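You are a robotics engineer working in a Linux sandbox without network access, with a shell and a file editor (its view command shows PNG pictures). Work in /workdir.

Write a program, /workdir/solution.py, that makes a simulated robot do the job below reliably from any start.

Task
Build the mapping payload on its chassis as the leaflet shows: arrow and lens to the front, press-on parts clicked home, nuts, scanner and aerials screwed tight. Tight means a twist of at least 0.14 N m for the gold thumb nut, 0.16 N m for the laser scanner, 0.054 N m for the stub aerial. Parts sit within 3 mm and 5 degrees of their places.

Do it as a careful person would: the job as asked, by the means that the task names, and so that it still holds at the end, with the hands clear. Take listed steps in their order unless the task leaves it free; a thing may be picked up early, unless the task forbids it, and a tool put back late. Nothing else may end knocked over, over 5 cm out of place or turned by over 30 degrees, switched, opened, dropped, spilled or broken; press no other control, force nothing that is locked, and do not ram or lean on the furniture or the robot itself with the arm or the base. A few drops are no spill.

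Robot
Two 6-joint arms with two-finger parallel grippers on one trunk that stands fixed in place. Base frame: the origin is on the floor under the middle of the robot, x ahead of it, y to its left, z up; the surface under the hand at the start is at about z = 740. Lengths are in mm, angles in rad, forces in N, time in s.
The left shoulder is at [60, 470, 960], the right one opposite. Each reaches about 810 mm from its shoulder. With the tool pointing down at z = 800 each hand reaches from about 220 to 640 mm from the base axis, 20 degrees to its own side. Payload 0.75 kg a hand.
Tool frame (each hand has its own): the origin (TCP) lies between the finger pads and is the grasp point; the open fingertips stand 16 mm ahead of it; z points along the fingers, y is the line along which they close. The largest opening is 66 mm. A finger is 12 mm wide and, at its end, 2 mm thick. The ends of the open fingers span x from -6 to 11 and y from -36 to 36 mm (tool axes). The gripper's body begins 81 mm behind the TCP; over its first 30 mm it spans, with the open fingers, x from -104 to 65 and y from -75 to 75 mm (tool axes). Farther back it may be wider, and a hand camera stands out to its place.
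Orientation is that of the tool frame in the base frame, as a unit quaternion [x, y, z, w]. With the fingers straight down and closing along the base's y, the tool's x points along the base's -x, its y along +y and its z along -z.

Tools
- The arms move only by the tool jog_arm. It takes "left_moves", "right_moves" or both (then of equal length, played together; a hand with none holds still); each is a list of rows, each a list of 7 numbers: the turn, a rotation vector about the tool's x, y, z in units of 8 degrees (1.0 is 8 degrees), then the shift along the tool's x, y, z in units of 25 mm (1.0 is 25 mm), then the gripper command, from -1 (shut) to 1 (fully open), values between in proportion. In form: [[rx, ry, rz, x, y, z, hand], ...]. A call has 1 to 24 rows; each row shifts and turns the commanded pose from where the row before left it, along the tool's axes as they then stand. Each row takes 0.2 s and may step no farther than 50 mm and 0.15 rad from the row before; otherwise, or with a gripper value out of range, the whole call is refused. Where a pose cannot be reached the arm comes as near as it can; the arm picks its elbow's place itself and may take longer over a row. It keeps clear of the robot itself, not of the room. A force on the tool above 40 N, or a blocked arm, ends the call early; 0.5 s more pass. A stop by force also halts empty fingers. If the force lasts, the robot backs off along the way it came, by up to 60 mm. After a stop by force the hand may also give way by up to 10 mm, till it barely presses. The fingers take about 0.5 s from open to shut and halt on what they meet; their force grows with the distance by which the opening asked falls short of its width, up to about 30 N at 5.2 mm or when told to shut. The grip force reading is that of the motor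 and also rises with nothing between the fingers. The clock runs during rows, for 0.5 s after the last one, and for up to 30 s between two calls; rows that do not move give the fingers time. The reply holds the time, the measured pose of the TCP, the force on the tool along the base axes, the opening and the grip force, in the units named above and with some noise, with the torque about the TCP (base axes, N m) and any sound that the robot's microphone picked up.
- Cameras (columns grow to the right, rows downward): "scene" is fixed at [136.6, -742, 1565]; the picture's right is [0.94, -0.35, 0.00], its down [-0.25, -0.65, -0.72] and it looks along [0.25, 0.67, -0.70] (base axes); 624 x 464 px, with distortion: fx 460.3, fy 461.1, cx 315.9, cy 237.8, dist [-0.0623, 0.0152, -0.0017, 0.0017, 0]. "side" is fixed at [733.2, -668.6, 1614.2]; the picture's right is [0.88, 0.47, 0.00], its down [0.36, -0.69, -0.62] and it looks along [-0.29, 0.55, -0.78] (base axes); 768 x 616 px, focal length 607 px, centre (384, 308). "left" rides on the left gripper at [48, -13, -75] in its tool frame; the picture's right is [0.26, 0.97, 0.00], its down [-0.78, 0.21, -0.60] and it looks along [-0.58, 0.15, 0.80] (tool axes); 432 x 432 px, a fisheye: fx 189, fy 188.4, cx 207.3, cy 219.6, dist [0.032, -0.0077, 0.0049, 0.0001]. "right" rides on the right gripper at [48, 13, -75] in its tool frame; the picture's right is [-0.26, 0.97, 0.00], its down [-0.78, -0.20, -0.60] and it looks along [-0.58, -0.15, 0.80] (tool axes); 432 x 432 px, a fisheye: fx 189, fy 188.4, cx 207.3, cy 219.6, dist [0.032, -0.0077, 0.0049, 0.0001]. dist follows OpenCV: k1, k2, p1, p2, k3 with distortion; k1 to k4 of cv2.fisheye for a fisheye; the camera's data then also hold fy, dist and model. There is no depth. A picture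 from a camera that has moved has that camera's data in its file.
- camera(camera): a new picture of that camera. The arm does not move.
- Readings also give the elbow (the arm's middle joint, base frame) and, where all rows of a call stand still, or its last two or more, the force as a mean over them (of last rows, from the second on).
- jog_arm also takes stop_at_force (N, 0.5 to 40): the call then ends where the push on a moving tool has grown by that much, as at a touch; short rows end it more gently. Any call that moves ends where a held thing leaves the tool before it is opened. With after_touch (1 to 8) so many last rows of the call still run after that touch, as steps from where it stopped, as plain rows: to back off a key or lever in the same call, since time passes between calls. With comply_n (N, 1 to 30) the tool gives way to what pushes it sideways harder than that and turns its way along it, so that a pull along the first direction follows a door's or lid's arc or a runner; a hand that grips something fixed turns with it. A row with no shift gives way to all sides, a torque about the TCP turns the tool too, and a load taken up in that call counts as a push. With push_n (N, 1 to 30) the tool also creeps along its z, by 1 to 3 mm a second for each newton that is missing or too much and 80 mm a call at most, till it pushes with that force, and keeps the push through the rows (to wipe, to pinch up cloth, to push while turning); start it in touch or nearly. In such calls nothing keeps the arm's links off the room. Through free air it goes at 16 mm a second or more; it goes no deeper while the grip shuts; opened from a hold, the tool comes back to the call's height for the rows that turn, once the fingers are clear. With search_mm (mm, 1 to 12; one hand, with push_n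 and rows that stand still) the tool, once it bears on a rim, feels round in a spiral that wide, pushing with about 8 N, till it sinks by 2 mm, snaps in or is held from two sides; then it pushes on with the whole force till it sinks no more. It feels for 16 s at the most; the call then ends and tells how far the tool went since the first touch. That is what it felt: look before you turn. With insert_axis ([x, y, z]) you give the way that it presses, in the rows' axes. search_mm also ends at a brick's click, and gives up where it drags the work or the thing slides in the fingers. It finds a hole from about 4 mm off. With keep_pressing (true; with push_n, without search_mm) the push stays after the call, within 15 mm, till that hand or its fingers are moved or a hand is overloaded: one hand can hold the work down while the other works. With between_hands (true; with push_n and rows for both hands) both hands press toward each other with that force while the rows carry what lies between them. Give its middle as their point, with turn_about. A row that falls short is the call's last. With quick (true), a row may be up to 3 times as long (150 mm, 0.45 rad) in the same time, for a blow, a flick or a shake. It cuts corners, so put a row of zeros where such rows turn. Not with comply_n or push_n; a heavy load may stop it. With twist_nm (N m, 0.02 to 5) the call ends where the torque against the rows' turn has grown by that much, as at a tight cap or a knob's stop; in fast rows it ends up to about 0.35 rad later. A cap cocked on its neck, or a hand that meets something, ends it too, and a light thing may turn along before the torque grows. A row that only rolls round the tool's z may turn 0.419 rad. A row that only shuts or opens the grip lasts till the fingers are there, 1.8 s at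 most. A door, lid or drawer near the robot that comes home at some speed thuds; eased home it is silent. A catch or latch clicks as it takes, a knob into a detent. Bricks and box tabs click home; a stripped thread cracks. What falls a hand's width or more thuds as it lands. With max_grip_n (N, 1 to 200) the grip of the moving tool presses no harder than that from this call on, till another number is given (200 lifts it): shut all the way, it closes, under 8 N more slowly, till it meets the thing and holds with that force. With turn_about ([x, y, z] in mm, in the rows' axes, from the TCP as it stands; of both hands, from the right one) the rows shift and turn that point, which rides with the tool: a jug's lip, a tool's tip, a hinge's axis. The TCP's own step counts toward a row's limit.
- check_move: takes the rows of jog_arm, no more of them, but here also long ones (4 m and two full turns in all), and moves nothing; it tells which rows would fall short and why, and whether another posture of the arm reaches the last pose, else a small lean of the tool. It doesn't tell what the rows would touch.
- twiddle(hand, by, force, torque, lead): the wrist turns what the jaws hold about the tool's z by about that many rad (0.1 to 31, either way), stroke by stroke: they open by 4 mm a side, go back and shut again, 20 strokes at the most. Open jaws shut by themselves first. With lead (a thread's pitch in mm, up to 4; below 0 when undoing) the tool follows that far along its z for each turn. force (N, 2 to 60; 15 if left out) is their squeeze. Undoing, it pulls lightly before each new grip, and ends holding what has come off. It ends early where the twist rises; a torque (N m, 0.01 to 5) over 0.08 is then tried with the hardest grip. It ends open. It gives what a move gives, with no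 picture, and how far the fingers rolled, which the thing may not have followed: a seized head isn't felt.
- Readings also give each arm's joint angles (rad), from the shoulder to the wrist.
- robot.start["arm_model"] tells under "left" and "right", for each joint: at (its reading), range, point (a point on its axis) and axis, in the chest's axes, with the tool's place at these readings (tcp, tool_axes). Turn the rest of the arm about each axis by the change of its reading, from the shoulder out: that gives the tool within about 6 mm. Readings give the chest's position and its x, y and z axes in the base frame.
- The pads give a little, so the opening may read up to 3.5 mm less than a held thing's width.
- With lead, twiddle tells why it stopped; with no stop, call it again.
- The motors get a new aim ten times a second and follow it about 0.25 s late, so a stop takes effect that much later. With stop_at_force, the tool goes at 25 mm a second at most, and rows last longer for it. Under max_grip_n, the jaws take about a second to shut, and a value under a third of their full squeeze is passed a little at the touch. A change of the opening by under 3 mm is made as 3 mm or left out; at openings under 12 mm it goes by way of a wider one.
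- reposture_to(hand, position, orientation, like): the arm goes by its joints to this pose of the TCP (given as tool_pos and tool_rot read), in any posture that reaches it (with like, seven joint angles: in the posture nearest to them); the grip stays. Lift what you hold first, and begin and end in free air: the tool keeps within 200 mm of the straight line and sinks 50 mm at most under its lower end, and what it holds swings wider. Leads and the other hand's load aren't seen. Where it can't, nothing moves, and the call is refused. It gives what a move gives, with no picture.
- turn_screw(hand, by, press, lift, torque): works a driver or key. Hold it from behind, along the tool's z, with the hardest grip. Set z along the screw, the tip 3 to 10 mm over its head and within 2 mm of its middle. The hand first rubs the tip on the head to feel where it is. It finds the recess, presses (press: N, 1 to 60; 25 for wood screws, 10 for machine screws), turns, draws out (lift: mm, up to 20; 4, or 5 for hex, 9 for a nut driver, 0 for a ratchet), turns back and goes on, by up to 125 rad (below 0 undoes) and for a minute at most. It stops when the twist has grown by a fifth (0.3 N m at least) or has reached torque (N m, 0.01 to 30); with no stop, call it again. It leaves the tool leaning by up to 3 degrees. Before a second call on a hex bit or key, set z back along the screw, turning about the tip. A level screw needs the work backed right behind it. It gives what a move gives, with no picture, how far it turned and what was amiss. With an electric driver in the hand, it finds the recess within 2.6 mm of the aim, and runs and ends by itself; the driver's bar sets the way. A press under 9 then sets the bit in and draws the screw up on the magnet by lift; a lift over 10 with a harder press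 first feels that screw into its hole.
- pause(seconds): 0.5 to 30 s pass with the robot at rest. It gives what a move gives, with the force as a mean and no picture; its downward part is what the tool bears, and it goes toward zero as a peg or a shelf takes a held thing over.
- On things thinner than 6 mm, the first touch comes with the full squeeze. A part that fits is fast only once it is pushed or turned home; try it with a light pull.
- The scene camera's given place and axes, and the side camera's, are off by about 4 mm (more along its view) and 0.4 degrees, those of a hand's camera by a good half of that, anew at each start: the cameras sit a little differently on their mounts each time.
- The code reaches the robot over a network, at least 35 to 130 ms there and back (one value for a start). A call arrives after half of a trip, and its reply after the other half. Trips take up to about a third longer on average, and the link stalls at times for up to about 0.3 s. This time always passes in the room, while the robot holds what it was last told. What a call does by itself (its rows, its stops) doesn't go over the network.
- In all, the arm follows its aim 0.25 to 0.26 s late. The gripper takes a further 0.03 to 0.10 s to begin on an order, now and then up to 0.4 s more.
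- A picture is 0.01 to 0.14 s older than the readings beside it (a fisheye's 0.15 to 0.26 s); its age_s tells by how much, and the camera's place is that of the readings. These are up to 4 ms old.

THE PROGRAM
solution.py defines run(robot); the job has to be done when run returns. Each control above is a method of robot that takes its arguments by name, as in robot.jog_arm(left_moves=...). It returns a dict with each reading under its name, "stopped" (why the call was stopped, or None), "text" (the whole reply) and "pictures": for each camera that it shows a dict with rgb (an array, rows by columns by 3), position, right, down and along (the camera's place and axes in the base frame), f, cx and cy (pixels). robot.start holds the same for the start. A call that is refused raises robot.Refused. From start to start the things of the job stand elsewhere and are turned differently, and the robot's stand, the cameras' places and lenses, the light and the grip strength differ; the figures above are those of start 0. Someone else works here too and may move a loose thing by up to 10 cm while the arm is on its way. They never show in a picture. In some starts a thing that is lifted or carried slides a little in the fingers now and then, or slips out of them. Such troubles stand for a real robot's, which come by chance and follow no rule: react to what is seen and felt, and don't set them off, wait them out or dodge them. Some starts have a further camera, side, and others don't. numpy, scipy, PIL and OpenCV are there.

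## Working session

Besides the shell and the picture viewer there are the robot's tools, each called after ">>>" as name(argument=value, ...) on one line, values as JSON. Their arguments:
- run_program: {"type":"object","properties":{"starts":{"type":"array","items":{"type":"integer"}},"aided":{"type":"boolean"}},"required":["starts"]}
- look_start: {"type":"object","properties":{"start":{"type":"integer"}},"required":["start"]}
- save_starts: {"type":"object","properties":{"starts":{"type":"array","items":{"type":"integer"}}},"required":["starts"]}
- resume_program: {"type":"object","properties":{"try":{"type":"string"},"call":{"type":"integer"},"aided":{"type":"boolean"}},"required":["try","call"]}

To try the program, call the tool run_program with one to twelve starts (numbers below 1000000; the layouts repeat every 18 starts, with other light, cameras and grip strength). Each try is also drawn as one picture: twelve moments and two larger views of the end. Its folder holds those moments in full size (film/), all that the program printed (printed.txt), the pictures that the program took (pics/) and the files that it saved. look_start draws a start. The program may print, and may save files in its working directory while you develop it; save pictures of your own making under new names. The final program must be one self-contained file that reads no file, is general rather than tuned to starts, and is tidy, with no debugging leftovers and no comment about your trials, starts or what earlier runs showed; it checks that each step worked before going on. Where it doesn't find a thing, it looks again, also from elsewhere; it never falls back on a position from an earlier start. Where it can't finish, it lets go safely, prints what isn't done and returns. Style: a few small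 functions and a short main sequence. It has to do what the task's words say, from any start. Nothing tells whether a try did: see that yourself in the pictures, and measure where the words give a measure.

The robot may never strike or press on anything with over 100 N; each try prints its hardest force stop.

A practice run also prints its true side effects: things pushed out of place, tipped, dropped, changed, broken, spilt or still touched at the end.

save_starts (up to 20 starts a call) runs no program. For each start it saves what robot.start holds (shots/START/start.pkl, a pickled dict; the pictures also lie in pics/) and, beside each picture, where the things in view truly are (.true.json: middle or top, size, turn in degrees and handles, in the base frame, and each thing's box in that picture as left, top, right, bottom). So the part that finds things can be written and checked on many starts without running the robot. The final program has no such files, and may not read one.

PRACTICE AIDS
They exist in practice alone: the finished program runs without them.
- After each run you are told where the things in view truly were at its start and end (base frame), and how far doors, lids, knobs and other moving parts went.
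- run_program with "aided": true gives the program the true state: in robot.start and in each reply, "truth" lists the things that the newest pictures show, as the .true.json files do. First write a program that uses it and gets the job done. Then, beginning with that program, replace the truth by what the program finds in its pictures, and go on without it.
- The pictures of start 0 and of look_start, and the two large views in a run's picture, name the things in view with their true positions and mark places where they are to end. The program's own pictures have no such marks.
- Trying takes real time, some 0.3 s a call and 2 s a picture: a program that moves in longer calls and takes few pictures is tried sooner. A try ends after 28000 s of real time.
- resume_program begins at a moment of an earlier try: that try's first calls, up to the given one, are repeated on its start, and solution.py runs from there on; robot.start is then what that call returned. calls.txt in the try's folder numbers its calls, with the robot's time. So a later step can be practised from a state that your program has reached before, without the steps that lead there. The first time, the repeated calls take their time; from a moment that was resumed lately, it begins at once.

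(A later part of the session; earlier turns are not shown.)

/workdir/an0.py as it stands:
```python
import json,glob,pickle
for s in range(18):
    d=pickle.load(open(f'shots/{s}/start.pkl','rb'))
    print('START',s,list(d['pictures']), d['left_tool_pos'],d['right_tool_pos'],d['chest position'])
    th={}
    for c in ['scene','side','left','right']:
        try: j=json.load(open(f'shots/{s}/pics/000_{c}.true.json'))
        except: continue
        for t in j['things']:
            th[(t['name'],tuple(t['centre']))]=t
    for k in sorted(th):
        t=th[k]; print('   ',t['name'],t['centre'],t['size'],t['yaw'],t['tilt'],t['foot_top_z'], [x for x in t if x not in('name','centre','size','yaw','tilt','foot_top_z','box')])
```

View /workdir/v/m.png

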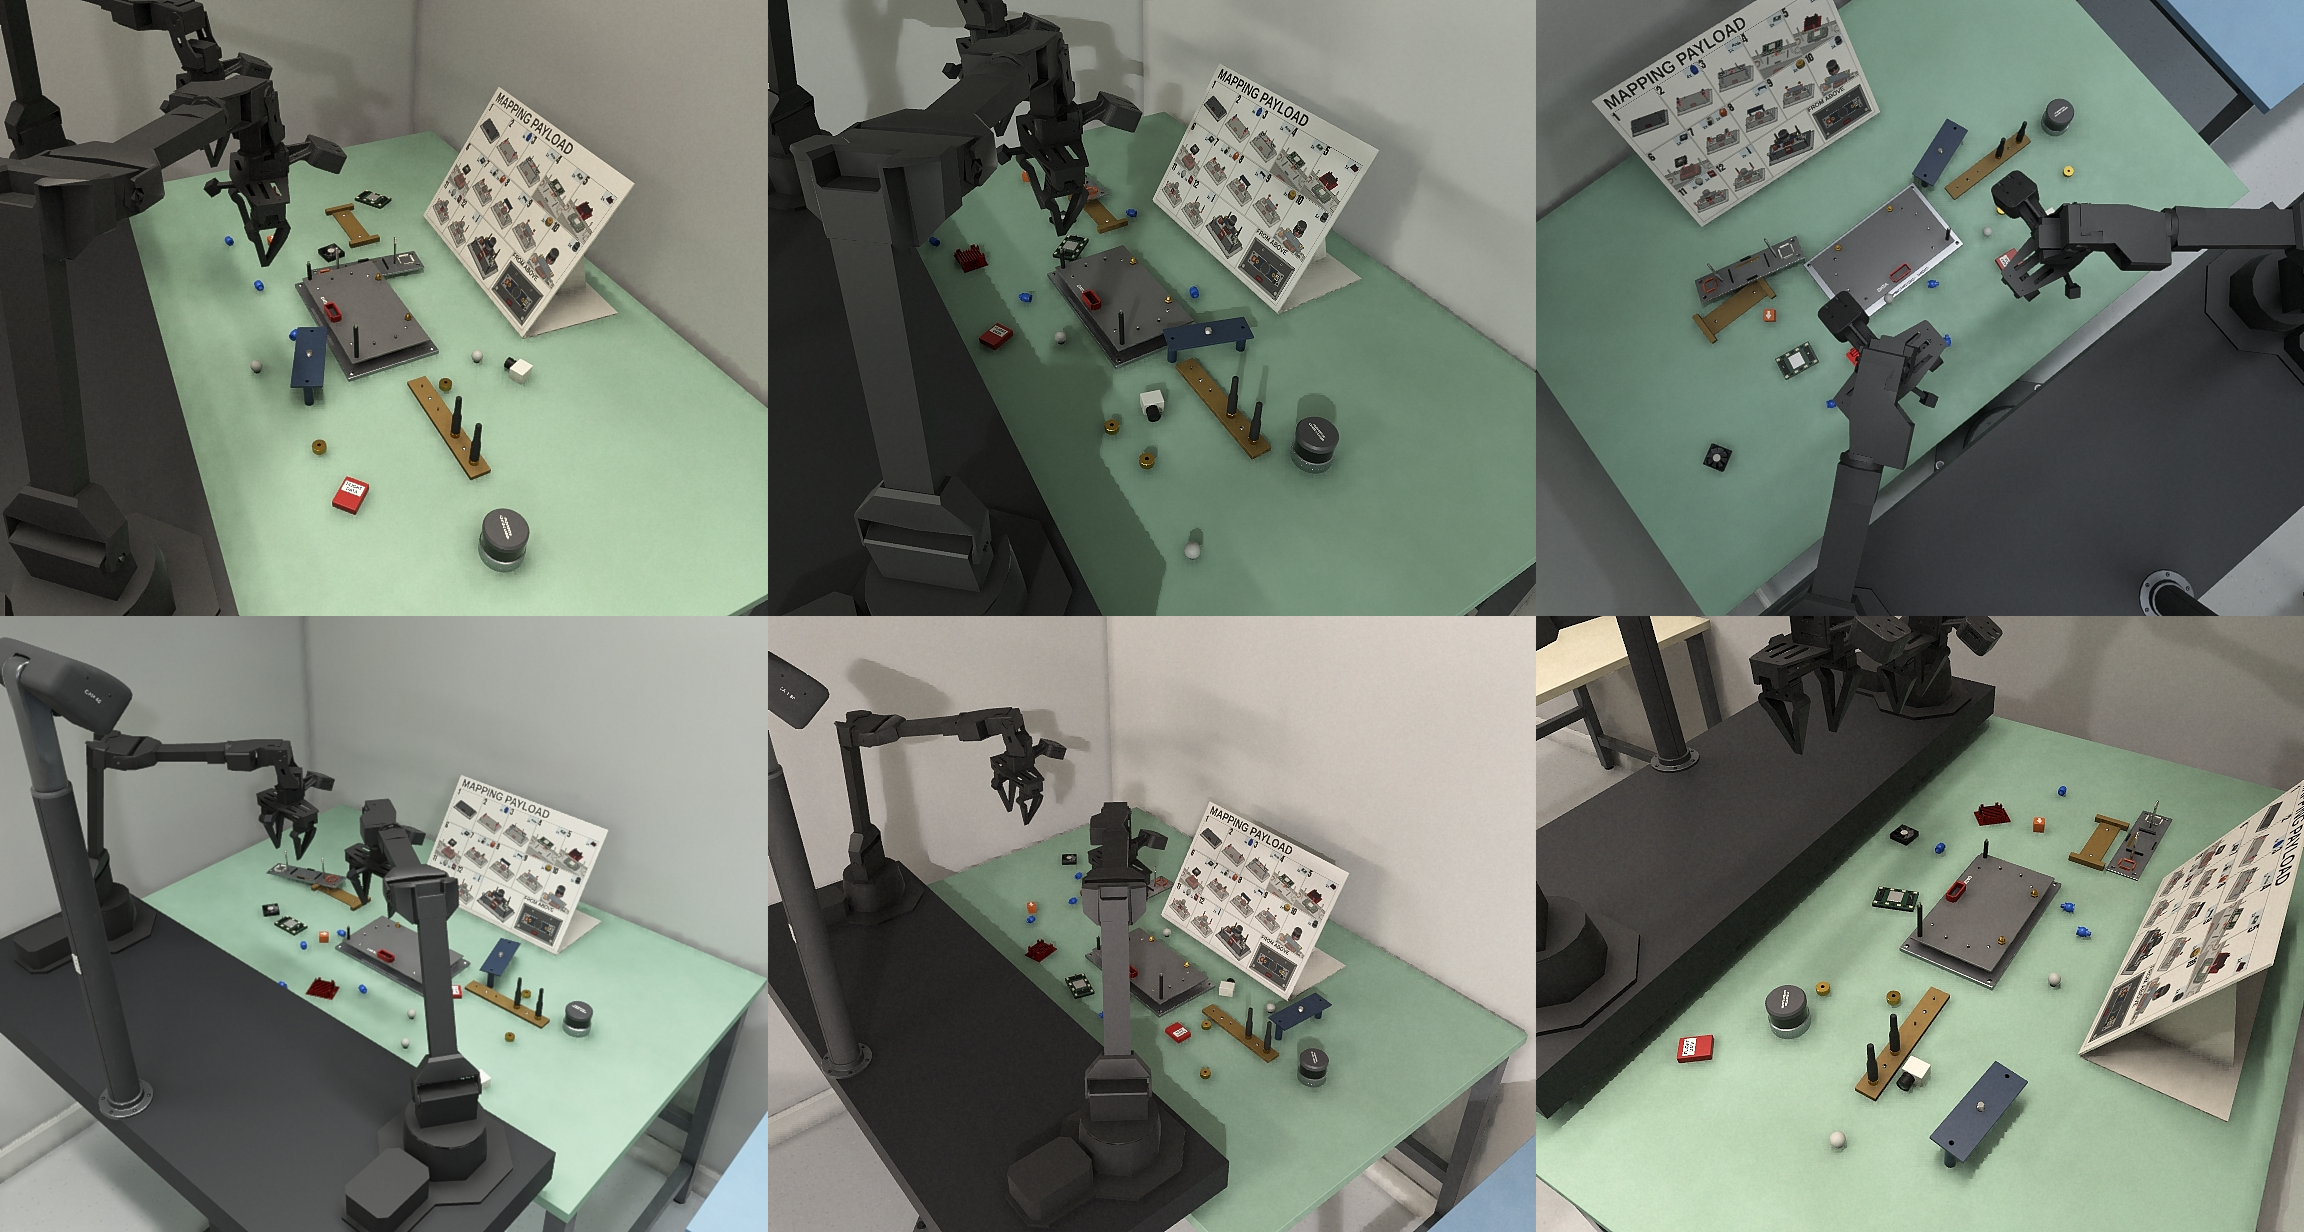

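```bash
cd /workdir; cat > geo.py <<'E'
import numpy as np, cv2, json
from scipy.spatial.transform import Rotation as Rot
class Cam:
    def __init__(s,p):
        s.p=np.array(p['position'],float)
        R=np.array([p['right'],p['down'],p['along']],float).T
        u,_,vt=np.linalg.svd(R); s.R=u@vt
        s.fx=p['f']; s.fy=p.get('fy',p['f']); s.cx=p['cx']; s.cy=p['cy']
        s.dist=np.array(p.get('dist',[0]*5),float); s.fish=p.get('model')=='fisheye'
        s.K=np.array([[s.fx,0,s.cx],[0,s.fy,s.cy],[0,0,1.]])
        s.rgb=p.get('rgb')
    def proj(s,P):
        P=np.asarray(P,float); q=(P-s.p)@s.R
        if s.fish:
            r=np.hypot(q[...,0],q[...,1])+1e-12; t=np.arctan2(r,q[...,2]); k=s.dist; t2=t*t
            td=t*(1+t2*(k[0]+t2*(k[1]+t2*(k[2]+t2*k[3]))))
            x=q[...,0]/r*td; y=q[...,1]/r*td
        else:
            x0=q[...,0]/q[...,2]; y0=q[...,1]/q[...,2]; k1,k2,p1,p2,k3=s.dist; r2=x0*x0+y0*y0
            g=1+r2*(k1+r2*(k2+r2*k3))
            x=x0*g+2*p1*x0*y0+p2*(r2+2*x0*x0); y=y0*g+p1*(r2+2*y0*y0)+2*p2*x0*y0
        return np.stack([x*s.fx+s.cx,y*s.fy+s.cy],-1)
    def ray(s,uv):
        uv=np.asarray(uv,float); x=(uv[...,0]-s.cx)/s.fx; y=(uv[...,1]-s.cy)/s.fy
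        if s.fish:
            td=np.hypot(x,y)+1e-12; t=td.copy(); k=s.dist
            for _ in range(10):
                t2=t*t; t=td/(1+t2*(k[0]+t2*(k[1]+t2*(k[2]+t2*k[3]))))
            d=np.stack([x/td*np.sin(t),y/td*np.sin(t),np.cos(t)],-1)
        else:
            k1,k2,p1,p2,k3=s.dist; x0,y0=x,y
            for _ in range(10):
                r2=x0*x0+y0*y0; g=1+r2*(k1+r2*(k2+r2*k3))
                x0,y0=(x-2*p1*x0*y0-p2*(r2+2*x0*x0))/g,(y-p1*(r2+2*y0*y0)-2*p2*x0*y0)/g
            d=np.stack([x0,y0,np.ones_like(x0)],-1); d/=np.linalg.norm(d,axis=-1,keepdims=True)
        return d@s.R.T
    def plane(s,uv,z):
        d=s.ray(uv); return s.p+d*((z-s.p[2])/d[...,2])[...,None]
def tri(cams,uvs):
    A=np.zeros((3,3)); b=np.zeros(3)
    for c,uv in zip(cams,uvs):
        d=c.ray(uv); M=np.eye(3)-np.outer(d,d); A+=M; b+=M@c.p
    return np.linalg.solve(A,b)
def load(path):
    j=json.load(open(path+'.json')); j['rgb']=cv2.imread(path+'.png')[...,::-1].copy(); return Cam(j)
E
python3 -c "
from geo import *
a=load('shots/0/pics/000_scene'); b=load('shots/0/pics/000_side')
for p,q in [((462,85),(759,205)),((572,174),(696,427)),((480,277),(529,461)),((400,170),(611,279))]: print(tri([a,b],[p,q]))
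for q in [(373,341),(452,377),(509,271),(437,245)]: print(b.plane(q,744))
for s in range(18):
    j=json.load(open(f'shots/{s}/pics/000_scene.json')); import os
    print(s,j['position'],j['along'],j['f'],cv2.imread(f'shots/{s}/pics/000_scene.png').shape, json.load(open(f'shots/{s}/pics/000_right.json'))['f'],cv2.imread(f'shots/{s}/pics/000_right.png').shape)
"
python3 an0.py | grep -E "deck|aerial"
```

```text
[ 908.5766102   201.77824718 1002.4489952 ]
[ 890.51378676 -225.17507849 1009.34575848]
[ 744.70405178 -218.38017133  748.24192371]
[758.0185512  203.1727089  757.84445805]
[ 427.33980147 -130.02302615  744.        ]
[ 580.03606798 -133.2746538   744.        ]
[580.2583199 137.3446649 744.       ]
[428.45223497 136.15293946 744.        ]
0 [136.6, -742.0, 1565.0] [0.2511, 0.6697, -0.6989] 460.3 (464, 624, 3) 189.0 (432, 432, 3)
1 [807.0, -745.4, 1538.1] [-0.3466, 0.5896, -0.7296] 448.2 (464, 624, 3) 189.0 (432, 432, 3)
2 [817.8, -425.3, 1711.9] [-0.3894, 0.3221, -0.8629] 459.6 (464, 624, 3) 189.0 (432, 432, 3)
3 [342.2, -794.0, 1459.6] [0.1432, 0.74, -0.6572] 474.2 (464, 624, 3) 189.0 (432, 432, 3)
4 [821.8, -1060.3, 1594.6] [-0.3028, 0.7507, -0.5872] 587.3 (464, 624, 3) 189.0 (432, 432, 3)
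5 [195.7, -853.0, 1507.9] [0.288, 0.7089, -0.6439] 468.5 (464, 624, 3) 189.0 (432, 432, 3)
6 [146.2, -785.3, 1471.5] [0.2656, 0.6828, -0.6806] 448.8 (464, 624, 3) 189.0 (432, 432, 3)
7 [151.8, 41.4, 1906.2] [0.2295, 0.0026, -0.9733] 555.9 (464, 624, 3) 189.0 (432, 432, 3)
8 [179.3, -892.8, 1713.2] [0.2355, 0.712, -0.6615] 558.4 (464, 624, 3) 189.0 (432, 432, 3)
9 [296.0, -894.3, 1090.2] [0.1264, 0.9582, -0.2565] 543.9 (464, 624, 3) 189.0 (432, 432, 3)
10 [256.8, 642.1, 1642.1] [0.1885, -0.5426, -0.8186] 412.2 (464, 624, 3) 189.0 (432, 432, 3)
11 [7.8, -875.5, 1466.7] [0.3656, 0.6953, -0.6187] 507.7 (464, 624, 3) 189.0 (432, 432, 3)
12 [373.9, -792.0, 1510.1] [0.056, 0.7054, -0.7066] 473.6 (464, 624, 3) 189.0 (432, 432, 3)
13 [-242.0, -765.3, 1951.5] [0.4346, 0.4853, -0.7587] 587.3 (464, 624, 3) 189.0 (432, 432, 3)
14 [296.4, -754.3, 1503.9] [0.1438, 0.7038, -0.6956] 439.7 (464, 624, 3) 189.0 (432, 432, 3)
15 [607.1, 65.2, 1897.5] [-0.1984, -0.0327, -0.9796] 508.5 (464, 624, 3) 189.0 (432, 432, 3)
16 [353.3, 40.8, 1860.5] [0.0905, -0.0654, -0.9937] 452.1 (464, 624, 3) 189.0 (432, 432, 3)
17 [56.2, -1075.4, 1641.5] [0.3365, 0.7167, -0.6108] 587.3 (464, 624, 3) 189.0 (432, 432, 3)
    sensor deck [596.0, 382.0, 779.0] [212.0, 58.0, 63.0] 176.0 18 [740.0, 818.0] []
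    stub aerial [522.0, -301.0, 787.0] [14.0, 14.0, 78.0] -90.0 0 [748.0, 826.0] []
    sensor deck [564.0, 70.0, 779.0] [212.0, 58.0, 63.0] -6.0 0 [748.0, 811.0] []
    stub aerial [522.0, -351.0, 787.0] [14.0, 14.0, 78.0] -90.0 0 [748.0, 826.0] []
    sensor deck [559.0, 369.0, 779.0] [212.0, 58.0, 63.0] 92.0 4 [740.0, 818.0] []
    stub aerial [472.0, -351.0, 787.0] [14.0, 14.0, 78.0] -90.0 0 [748.0, 826.0] []
    sensor deck [699.0, 217.0, 780.0] [212.0, 58.0, 63.0] -103.0 21 [740.0, 820.0] []
    stub aerial [572.0, -301.0, 787.0] [14.0, 14.0, 78.0] -90.0 0 [748.0, 826.0] []
    sensor deck [601.0, 413.0, 780.0] [212.0, 58.0, 63.0] 104.0 4 [740.0, 819.0] []
    stub aerial [522.0, -301.0, 787.0] [14.0, 14.0, 78.0] -90.0 0 [748.0, 826.0] []
    sensor deck [631.0, 209.0, 774.0] [212.0, 58.0, 63.0] -177.0 1 [740.0, 808.0] []
    stub aerial [472.0, -351.0, 787.0] [14.0, 14.0, 78.0] -90.0 0 [748.0, 826.0] []
    sensor deck [616.0, 322.0, 771.0] [212.0, 58.0, 63.0] 89.0 0 [740.0, 803.0] []
    stub aerial [472.0, -301.0, 787.0] [14.0, 14.0, 78.0] -90.0 0 [748.0, 826.0] []
    sensor deck [599.0, 397.0, 779.0] [212.0, 58.0, 63.0] 92.0 20 [740.0, 819.0] []
    stub aerial [472.0, -251.0, 787.0] [14.0, 14.0, 78.0] -90.0 0 [748.0, 826.0] []
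    sensor deck [528.0, 402.0, 783.0] [212.0, 58.0, 63.0] 92.0 0 [752.0, 815.0] []
    stub aerial [472.0, -251.0, 787.0] [14.0, 14.0, 78.0] -90.0 0 [748.0, 826.0] []
    sensor deck [600.0, 335.0, 783.0] [212.0, 58.0, 63.0] -90.0 0 [752.0, 815.0] []
    stub aerial [522.0, -251.0, 787.0] [14.0, 14.0, 78.0] -90.0 0 [748.0, 826.0] []
    sensor deck [645.0, 381.0, 782.0] [212.0, 58.0, 63.0] 93.0 6 [740.0, 823.0] []
    stub aerial [572.0, -301.0, 787.0] [14.0, 14.0, 78.0] -90.0 0 [748.0, 826.0] []
    sensor deck [619.0, 170.0, 780.0] [212.0, 58.0, 63.0] -42.0 5 [740.0, 820.0] []
    stub aerial [472.0, -451.0, 787.0] [14.0, 14.0, 78.0] -90.0 0 [748.0, 826.0] []
    sensor deck [626.0, 202.0, 783.0] [212.0, 58.0, 63.0] 64.0 2 [748.0, 819.0] []
    stub aerial [522.0, -301.0, 787.0] [14.0, 14.0, 78.0] -90.0 0 [748.0, 826.0] []
    sensor deck [550.0, 235.0, 783.0] [212.0, 58.0, 63.0] -90.0 0 [752.0, 815.0] []
    stub aerial [472.0, -351.0, 787.0] [14.0, 14.0, 78.0] -90.0 0 [748.0, 826.0] []
    sensor deck [673.0, 316.0, 780.0] [212.0, 58.0, 63.0] -32.0 4 [740.0, 819.0] []
    stub aerial [522.0, -301.0, 787.0] [14.0, 14.0, 78.0] -90.0 0 [748.0, 826.0] []
    sensor deck [602.0, 95.0, 771.0] [212.0, 58.0, 63.0] 80.0 0 [740.0, 803.0] []
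    stub aerial [472.0, -351.0, 787.0] [14.0, 14.0, 78.0] -90.0 0 [748.0, 826.0] []
    sensor deck [731.0, 248.0, 777.0] [212.0, 58.0, 63.0] -10.0 7 [740.0, 815.0] []
    stub aerial [572.0, -351.0, 787.0] [14.0, 14.0, 78.0] -90.0 0 [748.0, 826.0] []
    sensor deck [659.0, 197.0, 783.0] [212.0, 58.0, 63.0] 93.0 0 [752.0, 815.0] []
    stub aerial [572.0, -351.0, 787.0] [14.0, 14.0, 78.0] -90.0 0 [748.0, 826.0] []
```

>>> look_start(start=1)

```text
clock: 0.0
left_tool_pos: [324.1, 142.3, 1012.2]
left_tool_rot: [0.0, 1.0, 0.005, -0.005]
left_force: [0.8, -0.3, -0.2]
left_ft_torque: [-0.03, 0.0, -0.01]
left_finger_gap: 66.0
left_finger_force: 0.1
left_joint angles: [0.892, 0.225, 0.0, 1.436, 0.0, 1.494, 0.89]
left_elbow: [138.1, 373.1, 1239.0]
right_tool_pos: [331.4, -124.3, 992.4]
right_tool_rot: [-0.001, 1.0, -0.004, -0.003]
right_force: [0.6, 0.7, -0.5]
right_ft_torque: [-0.06, 0.0, -0.02]
right_finger_gap: 66.0
right_finger_force: 0.1
right_joint angles: [0.904, 0.293, 0.0, 1.403, 0.0, 1.456, 0.902]
right_elbow: [148.8, -357.0, 1229.9]
chest position: [0.1, 0.0, 959.9]
chest axes: [[1.0, 0.0004, 0.0], [-0.0004, 1.0, 0.0], [0.0, 0.0, 1.0]]
pictures: runs/002_start1/pics/000_scene.png, runs/002_start1/pics/000_right.png, runs/002_start1/pics/000_left.png, runs/002_start1/pics/000_side.png
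```

View /workdir/runs/002_start1/pics/000_scene.png

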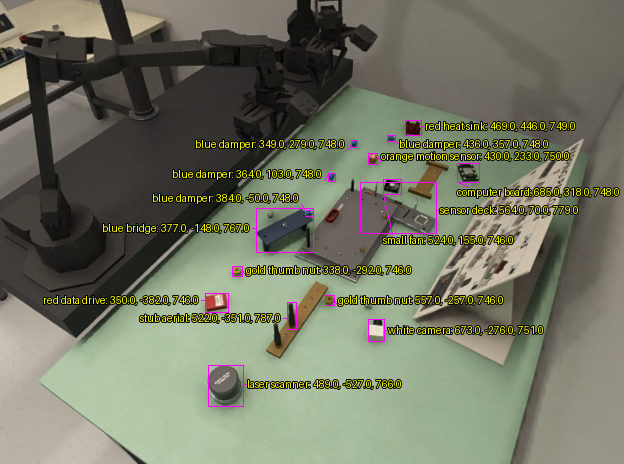

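```bash
cd /workdir; python3 -c "
from PIL import Image
ims=[Image.open(f'shots/{s}/pics/000_scene.png') for s in (7,15,16,9)]
W=Image.new('RGB',(624*2,464*2))
for i,im in enumerate(ims): W.paste(im,((i%2)*624,(i//2)*464))
W.save('v/m.png')
"; ls runs runs/*
```

```text
runs:
002_start1

runs/002_start1:
pics
```

View /workdir/v/m.png

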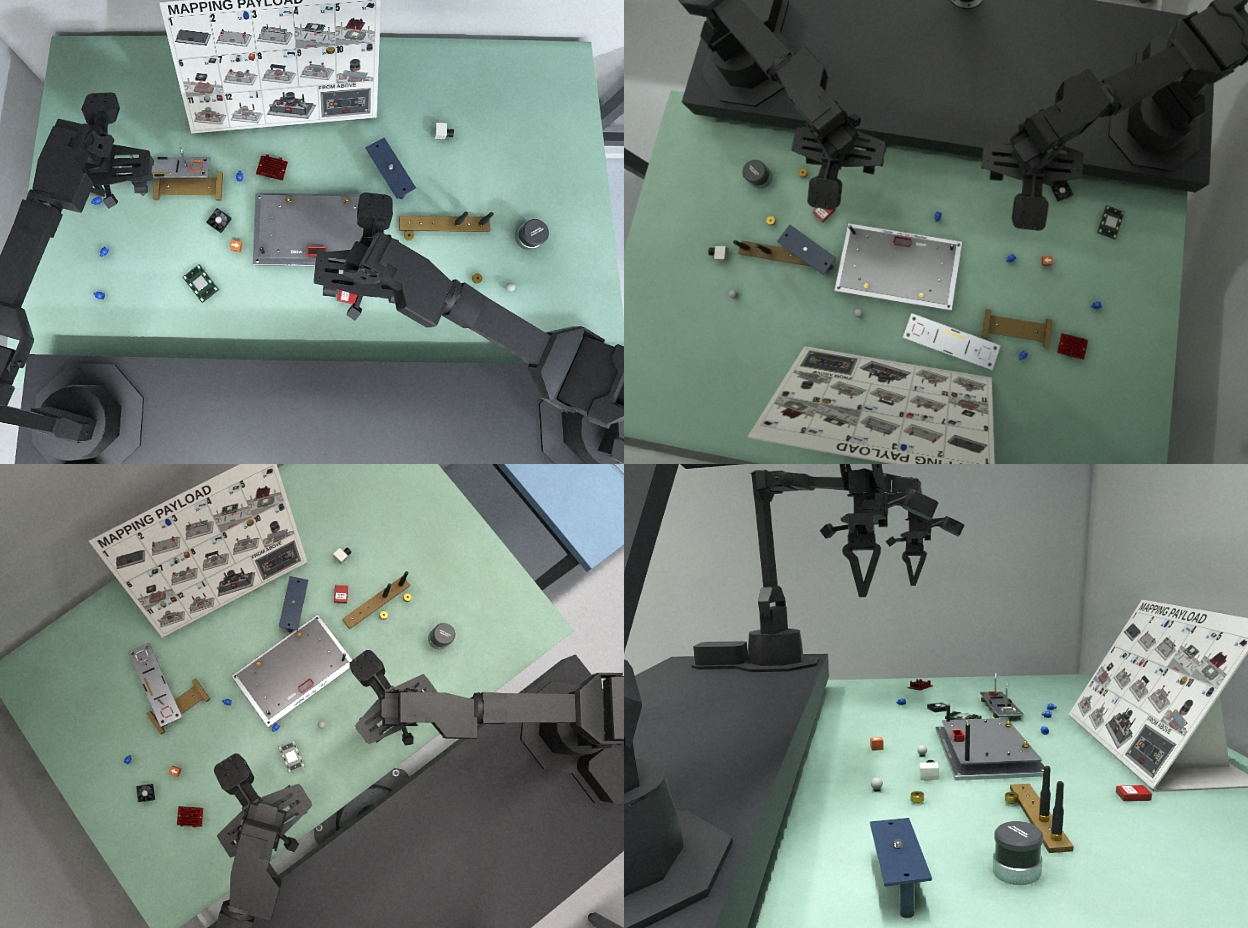

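```bash
cd /workdir; cat > base0.py <<'E'
import numpy as np, cv2, json, pickle
from scipy.spatial.transform import Rotation as Rot
np.set_printoptions(precision=2,suppress=True,linewidth=200)
DOWN=np.array([[-1.,0,0],[0,1,0],[0,0,-1]])
def rz(a): return Rot.from_euler('z',a,degrees=True).as_matrix()
def ry(a): return Rot.from_euler('y',a,degrees=True).as_matrix()
def rx(a): return Rot.from_euler('x',a,degrees=True).as_matrix()
class Arm:
    def __init__(s,robot,side):
        s.robot=robot; s.side=side; s.read(robot.start); s.cp=s.p.copy(); s.cR=s.R.copy(); s.g=s.gap/33-1
    def read(s,r):
        s.r=r; s.p=np.array(r[s.side+'_tool_pos']); s.R=Rot.from_quat(r[s.side+'_tool_rot']).as_matrix()
        s.gap=r[s.side+'_finger_gap']; s.F=np.array(r[s.side+'_force']); s.q=np.array(r[s.side+'_joint angles']); s.T=np.array(r[s.side+'_ft_torque'])
    def rows(s,p,R,g,step=40,turn=0.13):
        rv=Rot.from_matrix(s.cR.T@R).as_rotvec(); d=np.array(p)-s.cp
        n=max(1,int(np.ceil(max(np.linalg.norm(d)/step,np.linalg.norm(rv)/turn))))
        out=[]; Rc=s.cR
        for i in range(n):
            out.append([*(rv/n/np.radians(8)),*(Rc.T@d/n/25),g]); Rc=Rc@Rot.from_rotvec(rv/n).as_matrix()
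        return [[float(x) for x in r] for r in out]
    def move(s,p=None,R=None,g=None,step=40,turn=0.13,still=0,**kw):
        p=s.cp if p is None else np.array(p,float); R=s.cR if R is None else R; g=s.g if g is None else g
        rows=s.rows(p,R,g,step,turn)+[[0,0,0,0,0,0,g]]*still
        for i in range(0,len(rows),24):
            r=s.robot.jog_arm(**{s.side+'_moves':rows[i:i+24]},**kw); s.read(r)
            if r['stopped']: print('STOP',r['stopped']); break
        s.cp=p.copy(); s.cR=R.copy(); s.g=g
        return r
    def err(s):
        return s.p-s.cp, np.degrees(Rot.from_matrix(s.R@s.cR.T).as_rotvec())
    def cam_pose(s,c,Rt):
        sg=1 if s.side=='right' else -1
        return np.array(c)-Rt@np.array([48,13*sg,-75.])
E
cat base0.py > solution.py; cat >> solution.py <<'E'
def run(robot):
    a=Arm(robot,'right'); b=Arm(robot,'left')
    r=b.move([300,400,1000],DOWN); print(r['text']); print(r.keys(), list(r['pictures']))
    print('err',*b.err())
    for i in range(2):
        r=b.move(); print('err',*b.err())
    Rt=rz(11)@ry(-24)@DOWN
    n=np.array([-0.866,0,0.5]); up=np.array([0.5,0,0.866])
    for v,ys in [(215,[-150,-60,30,120]),(135,[120,30,-60,-150]),(55,[-150,-60,30,120])]:
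        for y in ys:
            if y>-10: continue
            c=np.array([751,y,750])+up*v+n*135
            r=a.move(a.cam_pose(c,Rt),Rt,still=2); print(v,y,a.cp,'err',*a.err(),a.F)
            robot.camera(camera='right')
    a.move([300,-400,1000],DOWN)
    Rt=rz(-11)@ry(-24)@DOWN
    for v,ys in [(215,[30,140]),(135,[140,30]),(55,[30,140])]:
        for y in ys:
            c=np.array([751,y,750])+up*v+n*135
            r=b.move(b.cam_pose(c,Rt),Rt,still=2); print(v,y,b.cp,'err',*b.err(),b.F)
            robot.camera(camera='left')
E
```

```text
(no output)
```

>>> run_program(starts=[0])

```text
start 0: the program ran to its end; ended at 26 s after 28 calls; force stops 0; side effects: none; picture: runs/003_start0/film.png
truly, at the start (base frame, mm): sensor deck middle [596.0, 382.0, 779.0], turned 176.0 degrees; red heat sink middle [701.0, 282.0, 749.0], turned 84.0 degrees; orange motion sensor middle [409.0, 74.0, 750.0], turned 35.0 degrees; blue bridge middle [611.0, -342.0, 767.0], turned 112.0 degrees; blue damper middle [461.0, 256.0, 748.0], turned 61.0 degrees; blue damper middle [345.0, 76.0, 748.0], turned -128.0 degrees; blue damper middle [366.0, -8.0, 748.0], turned 154.0 degrees; blue damper middle [425.0, -153.0, 748.0], turned 68.0 degrees; computer board middle [295.0, 274.0, 748.0], turned -167.0 degrees; small fan middle [565.0, 511.0, 746.0], turned 76.0 degrees; white camera middle [646.0, -216.0, 751.0], turned -41.0 degrees; gold thumb nut middle [474.0, -240.0, 746.0], turned -82.0 degrees; gold thumb nut middle [393.0, -316.0, 746.0], turned -82.0 degrees; laser scanner middle [492.0, -461.0, 766.0], turned -62.0 degrees; red data drive middle [265.0, -179.0, 746.0], turned 53.0 degrees; stub aerial middle [522.0, -301.0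, 787.0], turned -90.0 degrees
truly, at the end (base frame, mm): sensor deck middle [596.0, 382.0, 779.0], turned 176.0 degrees; red heat sink middle [701.0, 282.0, 749.0], turned 84.0 degrees; orange motion sensor middle [409.0, 74.0, 750.0], turned 35.0 degrees; blue bridge middle [611.0, -342.0, 767.0], turned 112.0 degrees; blue damper middle [461.0, 256.0, 748.0], turned 61.0 degrees; blue damper middle [345.0, 76.0, 748.0], turned -128.0 degrees; blue damper middle [366.0, -8.0, 748.0], turned 154.0 degrees; blue damper middle [425.0, -153.0, 748.0], turned 68.0 degrees; computer board middle [295.0, 274.0, 748.0], turned -167.0 degrees; small fan middle [565.0, 511.0, 746.0], turned 76.0 degrees; white camera middle [646.0, -216.0, 751.0], turned -41.0 degrees; gold thumb nut middle [474.0, -240.0, 746.0], turned -82.0 degrees; gold thumb nut middle [393.0, -316.0, 746.0], turned -82.0 degrees; laser scanner middle [492.0, -461.0, 766.0], turned -62.0 degrees; red data drive middle [265.0, -179.0, 746.0], turned 53.0 degrees; stub aerial middle [522.0, -301.0, 787.0], turned -90.0 degrees
clock: 1.6
left_tool_pos: [303.7, 398.6, 1000.3]
left_tool_rot: [0.001, 1.0, -0.001, -0.007]
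left_force: [5.9, -2.1, 2.2]
left_ft_torque: [0.11, 0.18, 0.06]
left_finger_gap: 66.0
left_finger_force: 0.1
left_joint angles: [0.281, -0.316, 0.0, 2.101, 0.005, 1.37, 0.278]
left_elbow: [25.0, 480.0, 1264.0]
right_tool_pos: [281.4, -70.3, 1045.9]
right_tool_rot: [0.0, 1.0, -0.004, -0.003]
right_force: [1.7, 3.7, 2.2]
right_ft_torque: [-0.21, 0.06, -0.01]
right_finger_gap: 66.0
right_finger_force: 0.0
right_joint angles: [1.065, 0.354, 0.0, 1.133, 0.0, 1.665, 1.063]
right_elbow: [138.1, -330.1, 1220.9]
left joints allow a turn about the tool's z of: [3.316, -2.793]
chest position: [-0.2, -0.1, 960.0]
chest axes: [[1.0, 0.0, 0.0], [0.0, 1.0, 0.0], [0.0, 0.0, 1.0]]
dict_keys(['stopped', 'text', 'clock', 'left_tool_pos', 'left_tool_rot', 'left_force', 'left_ft_torque', 'left_finger_gap', 'left_finger_force', 'left_joint angles', 'left_elbow', 'right_tool_pos', 'right_tool_rot', 'right_force', 'right_ft_torque', 'right_finger_gap', 'right_finger_force', 'right_joint angles', 'right_elbow', "left joints allow a turn about the tool's z of", 'chest position', 'chest axes', 'pictures']) []
err [ 3.7 -1.4  0.3] [-0.11  0.8  -0.11]
err [3.2 0.3 0. ] [-0.11  0.8   0.11]
err [ 3.1  0.3 -0.1] [-0.11  0.8   0.11]
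215 -150 [ 817.06 -148.57  954.7 ] err [-303.76   45.47   52.  ] [-1.23 14.06 -5.98] [-7.6 -6.  -2.7]
215 -60 [817.06 -58.57 954.7 ] err [-303.16  -44.03   54.2 ] [-0.98 13.74 -5.94] [-5.9 -5.6 -1.8]
135 -60 [777.06 -58.57 885.42] err [-317.06  -42.53   44.48] [-2.46 15.1  -6.21] [10.1  9.9  1.2]
135 -150 [ 777.06 -148.57  885.42] err [-328.26  -39.23   53.28] [-2.22 14.89 -6.17] [8.9 7.6 0.5]
55 -150 [ 737.06 -148.57  816.14] err [-343.36  -38.43   68.36] [-2.09 14.79 -6.14] [ 6.5  6.4 -1.2]
55 -60 [737.06 -58.57 816.14] err [-334.76  -39.93   74.96] [-1.08 13.62 -5.96] [-7.2 -8.7 -1.3]
215 30 [817.06  28.57 954.7 ] err [-212.66  155.13   21.  ] [0.32 9.74 4.51] [-6.6  4.4 -2. ]
215 140 [817.06 138.57 954.7 ] err [-222.96  152.53    2.6 ] [ 1.2  11.62  4.52] [14.7 -5.4  2.5]
135 140 [777.06 138.57 885.42] err [-234.06  153.93   13.58] [ 1.11 11.63  4.39] [10.8 -3.8 -0.5]
135 30 [777.06  28.57 885.42] err [-227.46  154.03   26.18] [0.6  9.82 4.33] [-10.6   7.3  -1.3]
55 30 [737.06  28.57 816.14] err [-237.36  153.13   18.46] [ 1.63 11.22  4.5 ] [ 9.8 -5.3 -2.4]
55 140 [737.06 138.57 816.14] err [-246.26  149.43   25.46] [ 1.2  11.15  4.3 ] [ 8.7 -4.3 -1.5]
```

```bash
cd /workdir; ls runs/003_start0 runs/003_start0/pics | head -40; head -12 runs/003_start0/calls.txt | cut -c1-300; python3 - <<'E'
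import pickle,numpy as np
from scipy.spatial.transform import Rotation as Rot
np.set_printoptions(precision=2,suppress=True,linewidth=200)
for s in (0,1,5):
  d=pickle.load(open(f'shots/{s}/start.pkl','rb'))
  for side in ('left','right'):
    m=d['arm_model'][side]
    # bring to zero pose
    pts=np.array(m['point']); ax=np.array(m['axis']); tcp=np.array(m['tcp']); T=np.array(m['tool_axes']).T
    for j in range(6,-1,-1):
        if j==2: continue
        R=Rot.from_rotvec(-m['at'][j]*ax[j]/np.linalg.norm(ax[j])).as_matrix()
        for k in range(j+1,7): pts[k]=R@(pts[k]-pts[j])+pts[j]; ax[k]=R@ax[k]
        tcp=R@(tcp-pts[j])+pts[j]; T=R@T
    if s==0: print(side,pts.tolist(),'\n',ax.round(3).tolist())
    print(tcp,T.round(3).tolist())
E
```

```text
runs/003_start0:
calls.txt
film
film.png
pics
printed.txt
solution.py

runs/003_start0/pics:
000_left.json
000_left.png
000_right.json
000_right.png
000_scene.json
000_scene.png
000_side.json
000_side.png
006_right.json
006_right.png
008_right.json
008_right.png
010_right.json
010_right.png
012_right.json
012_right.png
015_right.json
015_right.png
017_right.json
017_right.png
021_left.json
021_left.png
023_left.json
023_left.png
026_left.json
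026_left.png
028_left.json
028_left.png
030_left.json
030_left.png
032_left.json
1 1.6 s jog_arm
2 2.3 s jog_arm
3 3.1 s jog_arm
4 5.1 s jog_arm
5 5.1 s camera
6 5.9 s jog_arm
7 5.9 s camera
8 7.6 s jog_arm
9 7.7 s camera
10 9.2 s jog_arm
11 9.2 s camera
12 10.6 s jog_arm
left [[60.0, 470.0, -48.0], [60.0, 470.0, 0.0], [60.0, 470.0, 0.0], [119.53539079104289, 469.99083884726394, 299.9995619320653], [119.59568224533649, 469.95492077325554, 500.06338943427147], [119.533668478598, 469.9423522118596, 600.0148076149258], [119.50352908984435, 469.96724261874346, 704.8225290484388]] 
 [[0.0, 0.0, -1.0], [-0.0, 1.0, 0.0], [0.0, 0.0, 0.0], [-0.0, 1.0, -0.0], [-0.0, 0.0, -1.0], [0.0, 1.0, 0.0], [-0.0, 0.0, -1.0]]
[119.45 469.94 799.83] [[1.0, 0.001, -0.001], [-0.001, 1.0, -0.0], [0.001, 0.0, 1.0]]
right [[60.0, -470.0, -48.1], [60.0, -470.0, 0.0], [60.0, -470.0, 0.0], [119.50513542248345, -469.9969775744429, 299.98876453830206], [119.5030355181051, -469.9826972610781, 499.9661127346991], [119.55544274790228, -469.95127995704075, 599.9941901251761], [119.53153021731448, -470.02767830305027, 704.7022298904377]] 
 [[0.0, 0.0, 1.0], [0.0, 1.0, 0.0], [0.0, 0.0, 0.0], [0.0, 1.0, -0.0], [0.0, 0.0, 1.0], [-0.0, 1.0, -0.0], [0.0, 0.0, 1.0]]
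[ 119.5  -470.05  799.71] [[1.0, -0.001, -0.001], [0.001, 1.0, 0.0], [0.001, -0.0, 1.0]]
[119.48 470.01 799.7 ] [[1.0, 0.001, -0.001], [-0.001, 1.0, -0.0], [0.001, 0.0, 1.0]]
[ 119.42 -470.04  799.77] [[1.0, -0.001, -0.001], [0.001, 1.0, -0.0], [0.001, 0.0, 1.0]]
[119.45 470.   799.79] [[1.0, 0.001, -0.001], [-0.001, 1.0, -0.0], [0.001, 0.0, 1.0]]
[ 119.61 -470.01  799.67] [[1.0, -0.001, -0.001], [0.001, 1.0, -0.0], [0.001, 0.0, 1.0]]
```

```bash
cd /workdir; cat >> base0.py <<'E'
SH={'left':np.array([60,470,960.]),'right':np.array([60,-470,960.])}
def _z(a): c,s=np.cos(a),np.sin(a); return np.array([[c,-s,0],[s,c,0],[0,0,1.]])
def _y(a): c,s=np.cos(a),np.sin(a); return np.array([[c,0,s],[0,1,0],[-s,0,c]])
L1=np.hypot(59.5,300); OFF=np.arctan2(59.5,300)
def fk(side,q):
    s=1 if side=='right' else -1
    R=_z(s*q[0])@_y(q[1]); p=SH[side]+R@[59.5,0,300]; R=R@_y(q[3]); p=p+R@[0,0,300]
    R=R@_z(s*q[4])@_y(q[5])@_z(s*q[6]); return p+R@[0,0,199.8],R
def ik(side,p,R):
    s=1 if side=='right' else -1
    w=np.array(p)-R[:,2]*199.8-SH[side]; d=np.linalg.norm(w)
    if d>L1+300: return None
    q1=np.arctan2(w[1],w[0]); e=np.arccos((d*d-L1*L1-9e4)/(600*L1))
    a=np.arctan2(np.hypot(w[0],w[1]),w[2])-np.arctan2(300*np.sin(e),L1+300*np.cos(e))
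    q2=a-OFF; q4=e+OFF
    M=(_z(q1)@_y(q2+q4)).T@R
    q6=np.arccos(np.clip(M[2,2],-1,1)); q5=np.arctan2(M[1,2],M[0,2]); q7=np.arctan2(M[2,1],-M[2,0])
    return np.array([s*q1,q2,0,q4,s*q5,q6,s*q7])
def wrist_d(side,p,R): return np.linalg.norm(np.array(p)-R[:,2]*199.8-SH[side])
def lean_pose(side,p,lean,roll=0,az=None):
    v=np.array(p)-SH[side]
    if az is None: az=np.degrees(np.arctan2(v[1],v[0]))
    return rz(az)@ry(-lean)@DOWN@rz(roll)
E
cat base0.py > solution.py; cat >> solution.py <<'E'
from scipy.optimize import minimize
def view(side,T,n,up):
    sg=1 if side=='right' else -1
    best=None
    for lean in range(25,75,5):
      for az in range(0,50,5):
        for roll in (-20,0,20):
          R=rz(sg*az)@ry(-lean)@DOWN@rz(roll)
          for dirv in [R@np.array([-.58,-.15*sg,.8]),R@np.array([-.75,-.15*sg,.64]),R@np.array([-.85,-.15*sg,.5])]:
            for d in range(90,260,10):
              c=T-dirv*d; p=c-R@np.array([48,13*sg,-75.])
              if wrist_d(side,p,R)>598: continue
              pts=np.array([[0,36,16],[0,-36,16],[-104,75,-81],[-104,-75,-81],[-150,0,-100],[65,0,-81]])@R.T+p
              if ((pts-T)@n).min()<35 or pts[:,2].min()<800: continue
              cost=d/np.sqrt(max(1e-3,-dirv@n))
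              if best is None or cost<best[0]: best=(cost,p,R,d)
              break
    return best
def run(robot):
    a=Arm(robot,'right'); b=Arm(robot,'left')
    n=np.array([-0.866,0,0.5]); up=np.array([0.5,0,0.866])
    X=701
    for arm,oth,sg in [(a,b,-1),(b,a,1)]:
        oth.move([300,-400*sg,1000],DOWN)
        for v,ys in [(215,[160,80,0]),(135,[0,80,160]),(55,[160,80,0])]:
          for y in ys:
            T=np.array([X,sg*y+Y0,750])+up*v
            _,p,R,d=view(arm.side,T,n,up)
            r=arm.move(p,R,still=2); print(v,y,d,arm.cp,'err',*arm.err(),arm.F)
            robot.camera(camera=arm.side)
        arm.move([400,sg*300,1050],DOWN)
Y0=0
E
python3 -c "
from geo import *
for s in (2,5,6,7,8,11,13,15):
    a=load(f'shots/{s}/pics/000_scene')
    X,Y=np.meshgrid(np.arange(1000,150,-2.),np.arange(600,-600,-2.),indexing='ij')
    uv=a.proj(np.stack([X,Y,X*0+745],-1)).astype(np.float32)
    im=cv2.remap(a.rgb,uv[...,0],uv[...,1],cv2.INTER_LINEAR)
    for x in range(200,1000,100): cv2.line(im,(0,(1000-x)//2),(600,(1000-x)//2),(255,255,0),1)
    cv2.line(im,(300,0),(300,500),(255,255,0),1); cv2.putText(im,str(s),(10,30),0,1,(255,0,0),2)
    globals().setdefault('L',[]).append(im)
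cv2.imwrite('v/m.png',np.vstack([np.hstack(L[:3]),np.hstack(L[3:6])])[...,::-1])
"
```

```text
(no output)
```

View /workdir/v/m.png

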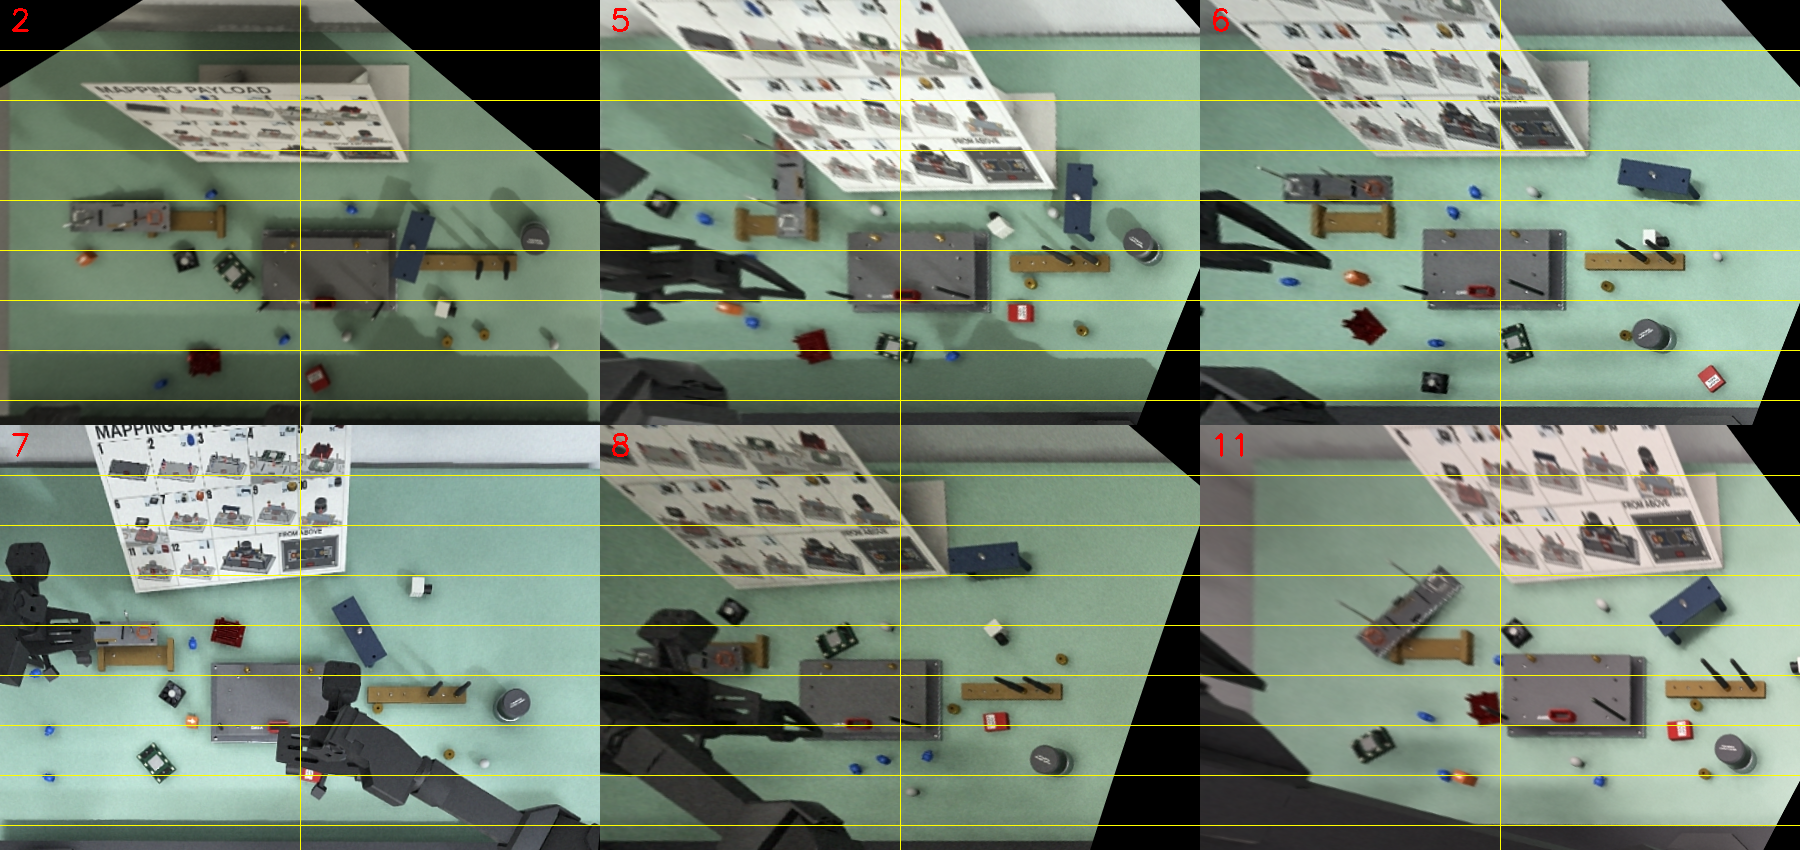

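```bash
cd /workdir; sed -i 's/X=701/X=622/; s/^Y0=0/Y0=-95/; s/for v,ys in \[(215,\[160,80,0\]),(135,\[0,80,160\]),(55,\[160,80,0\])\]:/for v,ys in [(215,[160,80,0,-80]),(135,[-80,0,80,160]),(55,[160,80,0,-80])]:/' solution.py; sed -i 's/          for y in ys:/          for y in [y for y in ys if sg<0 or y>0]:/' solution.py; tail -16 solution.py
```

```text
              break
    return best
def run(robot):
    a=Arm(robot,'right'); b=Arm(robot,'left')
    n=np.array([-0.866,0,0.5]); up=np.array([0.5,0,0.866])
    X=622
    for arm,oth,sg in [(a,b,-1),(b,a,1)]:
        oth.move([300,-400*sg,1000],DOWN)
        for v,ys in [(215,[160,80,0,-80]),(135,[-80,0,80,160]),(55,[160,80,0,-80])]:
          for y in [y for y in ys if sg<0 or y>0]:
            T=np.array([X,sg*y+Y0,750])+up*v
            _,p,R,d=view(arm.side,T,n,up)
            r=arm.move(p,R,still=2); print(v,y,d,arm.cp,'err',*arm.err(),arm.F)
            robot.camera(camera=arm.side)
        arm.move([400,sg*300,1050],DOWN)
Y0=-95
```

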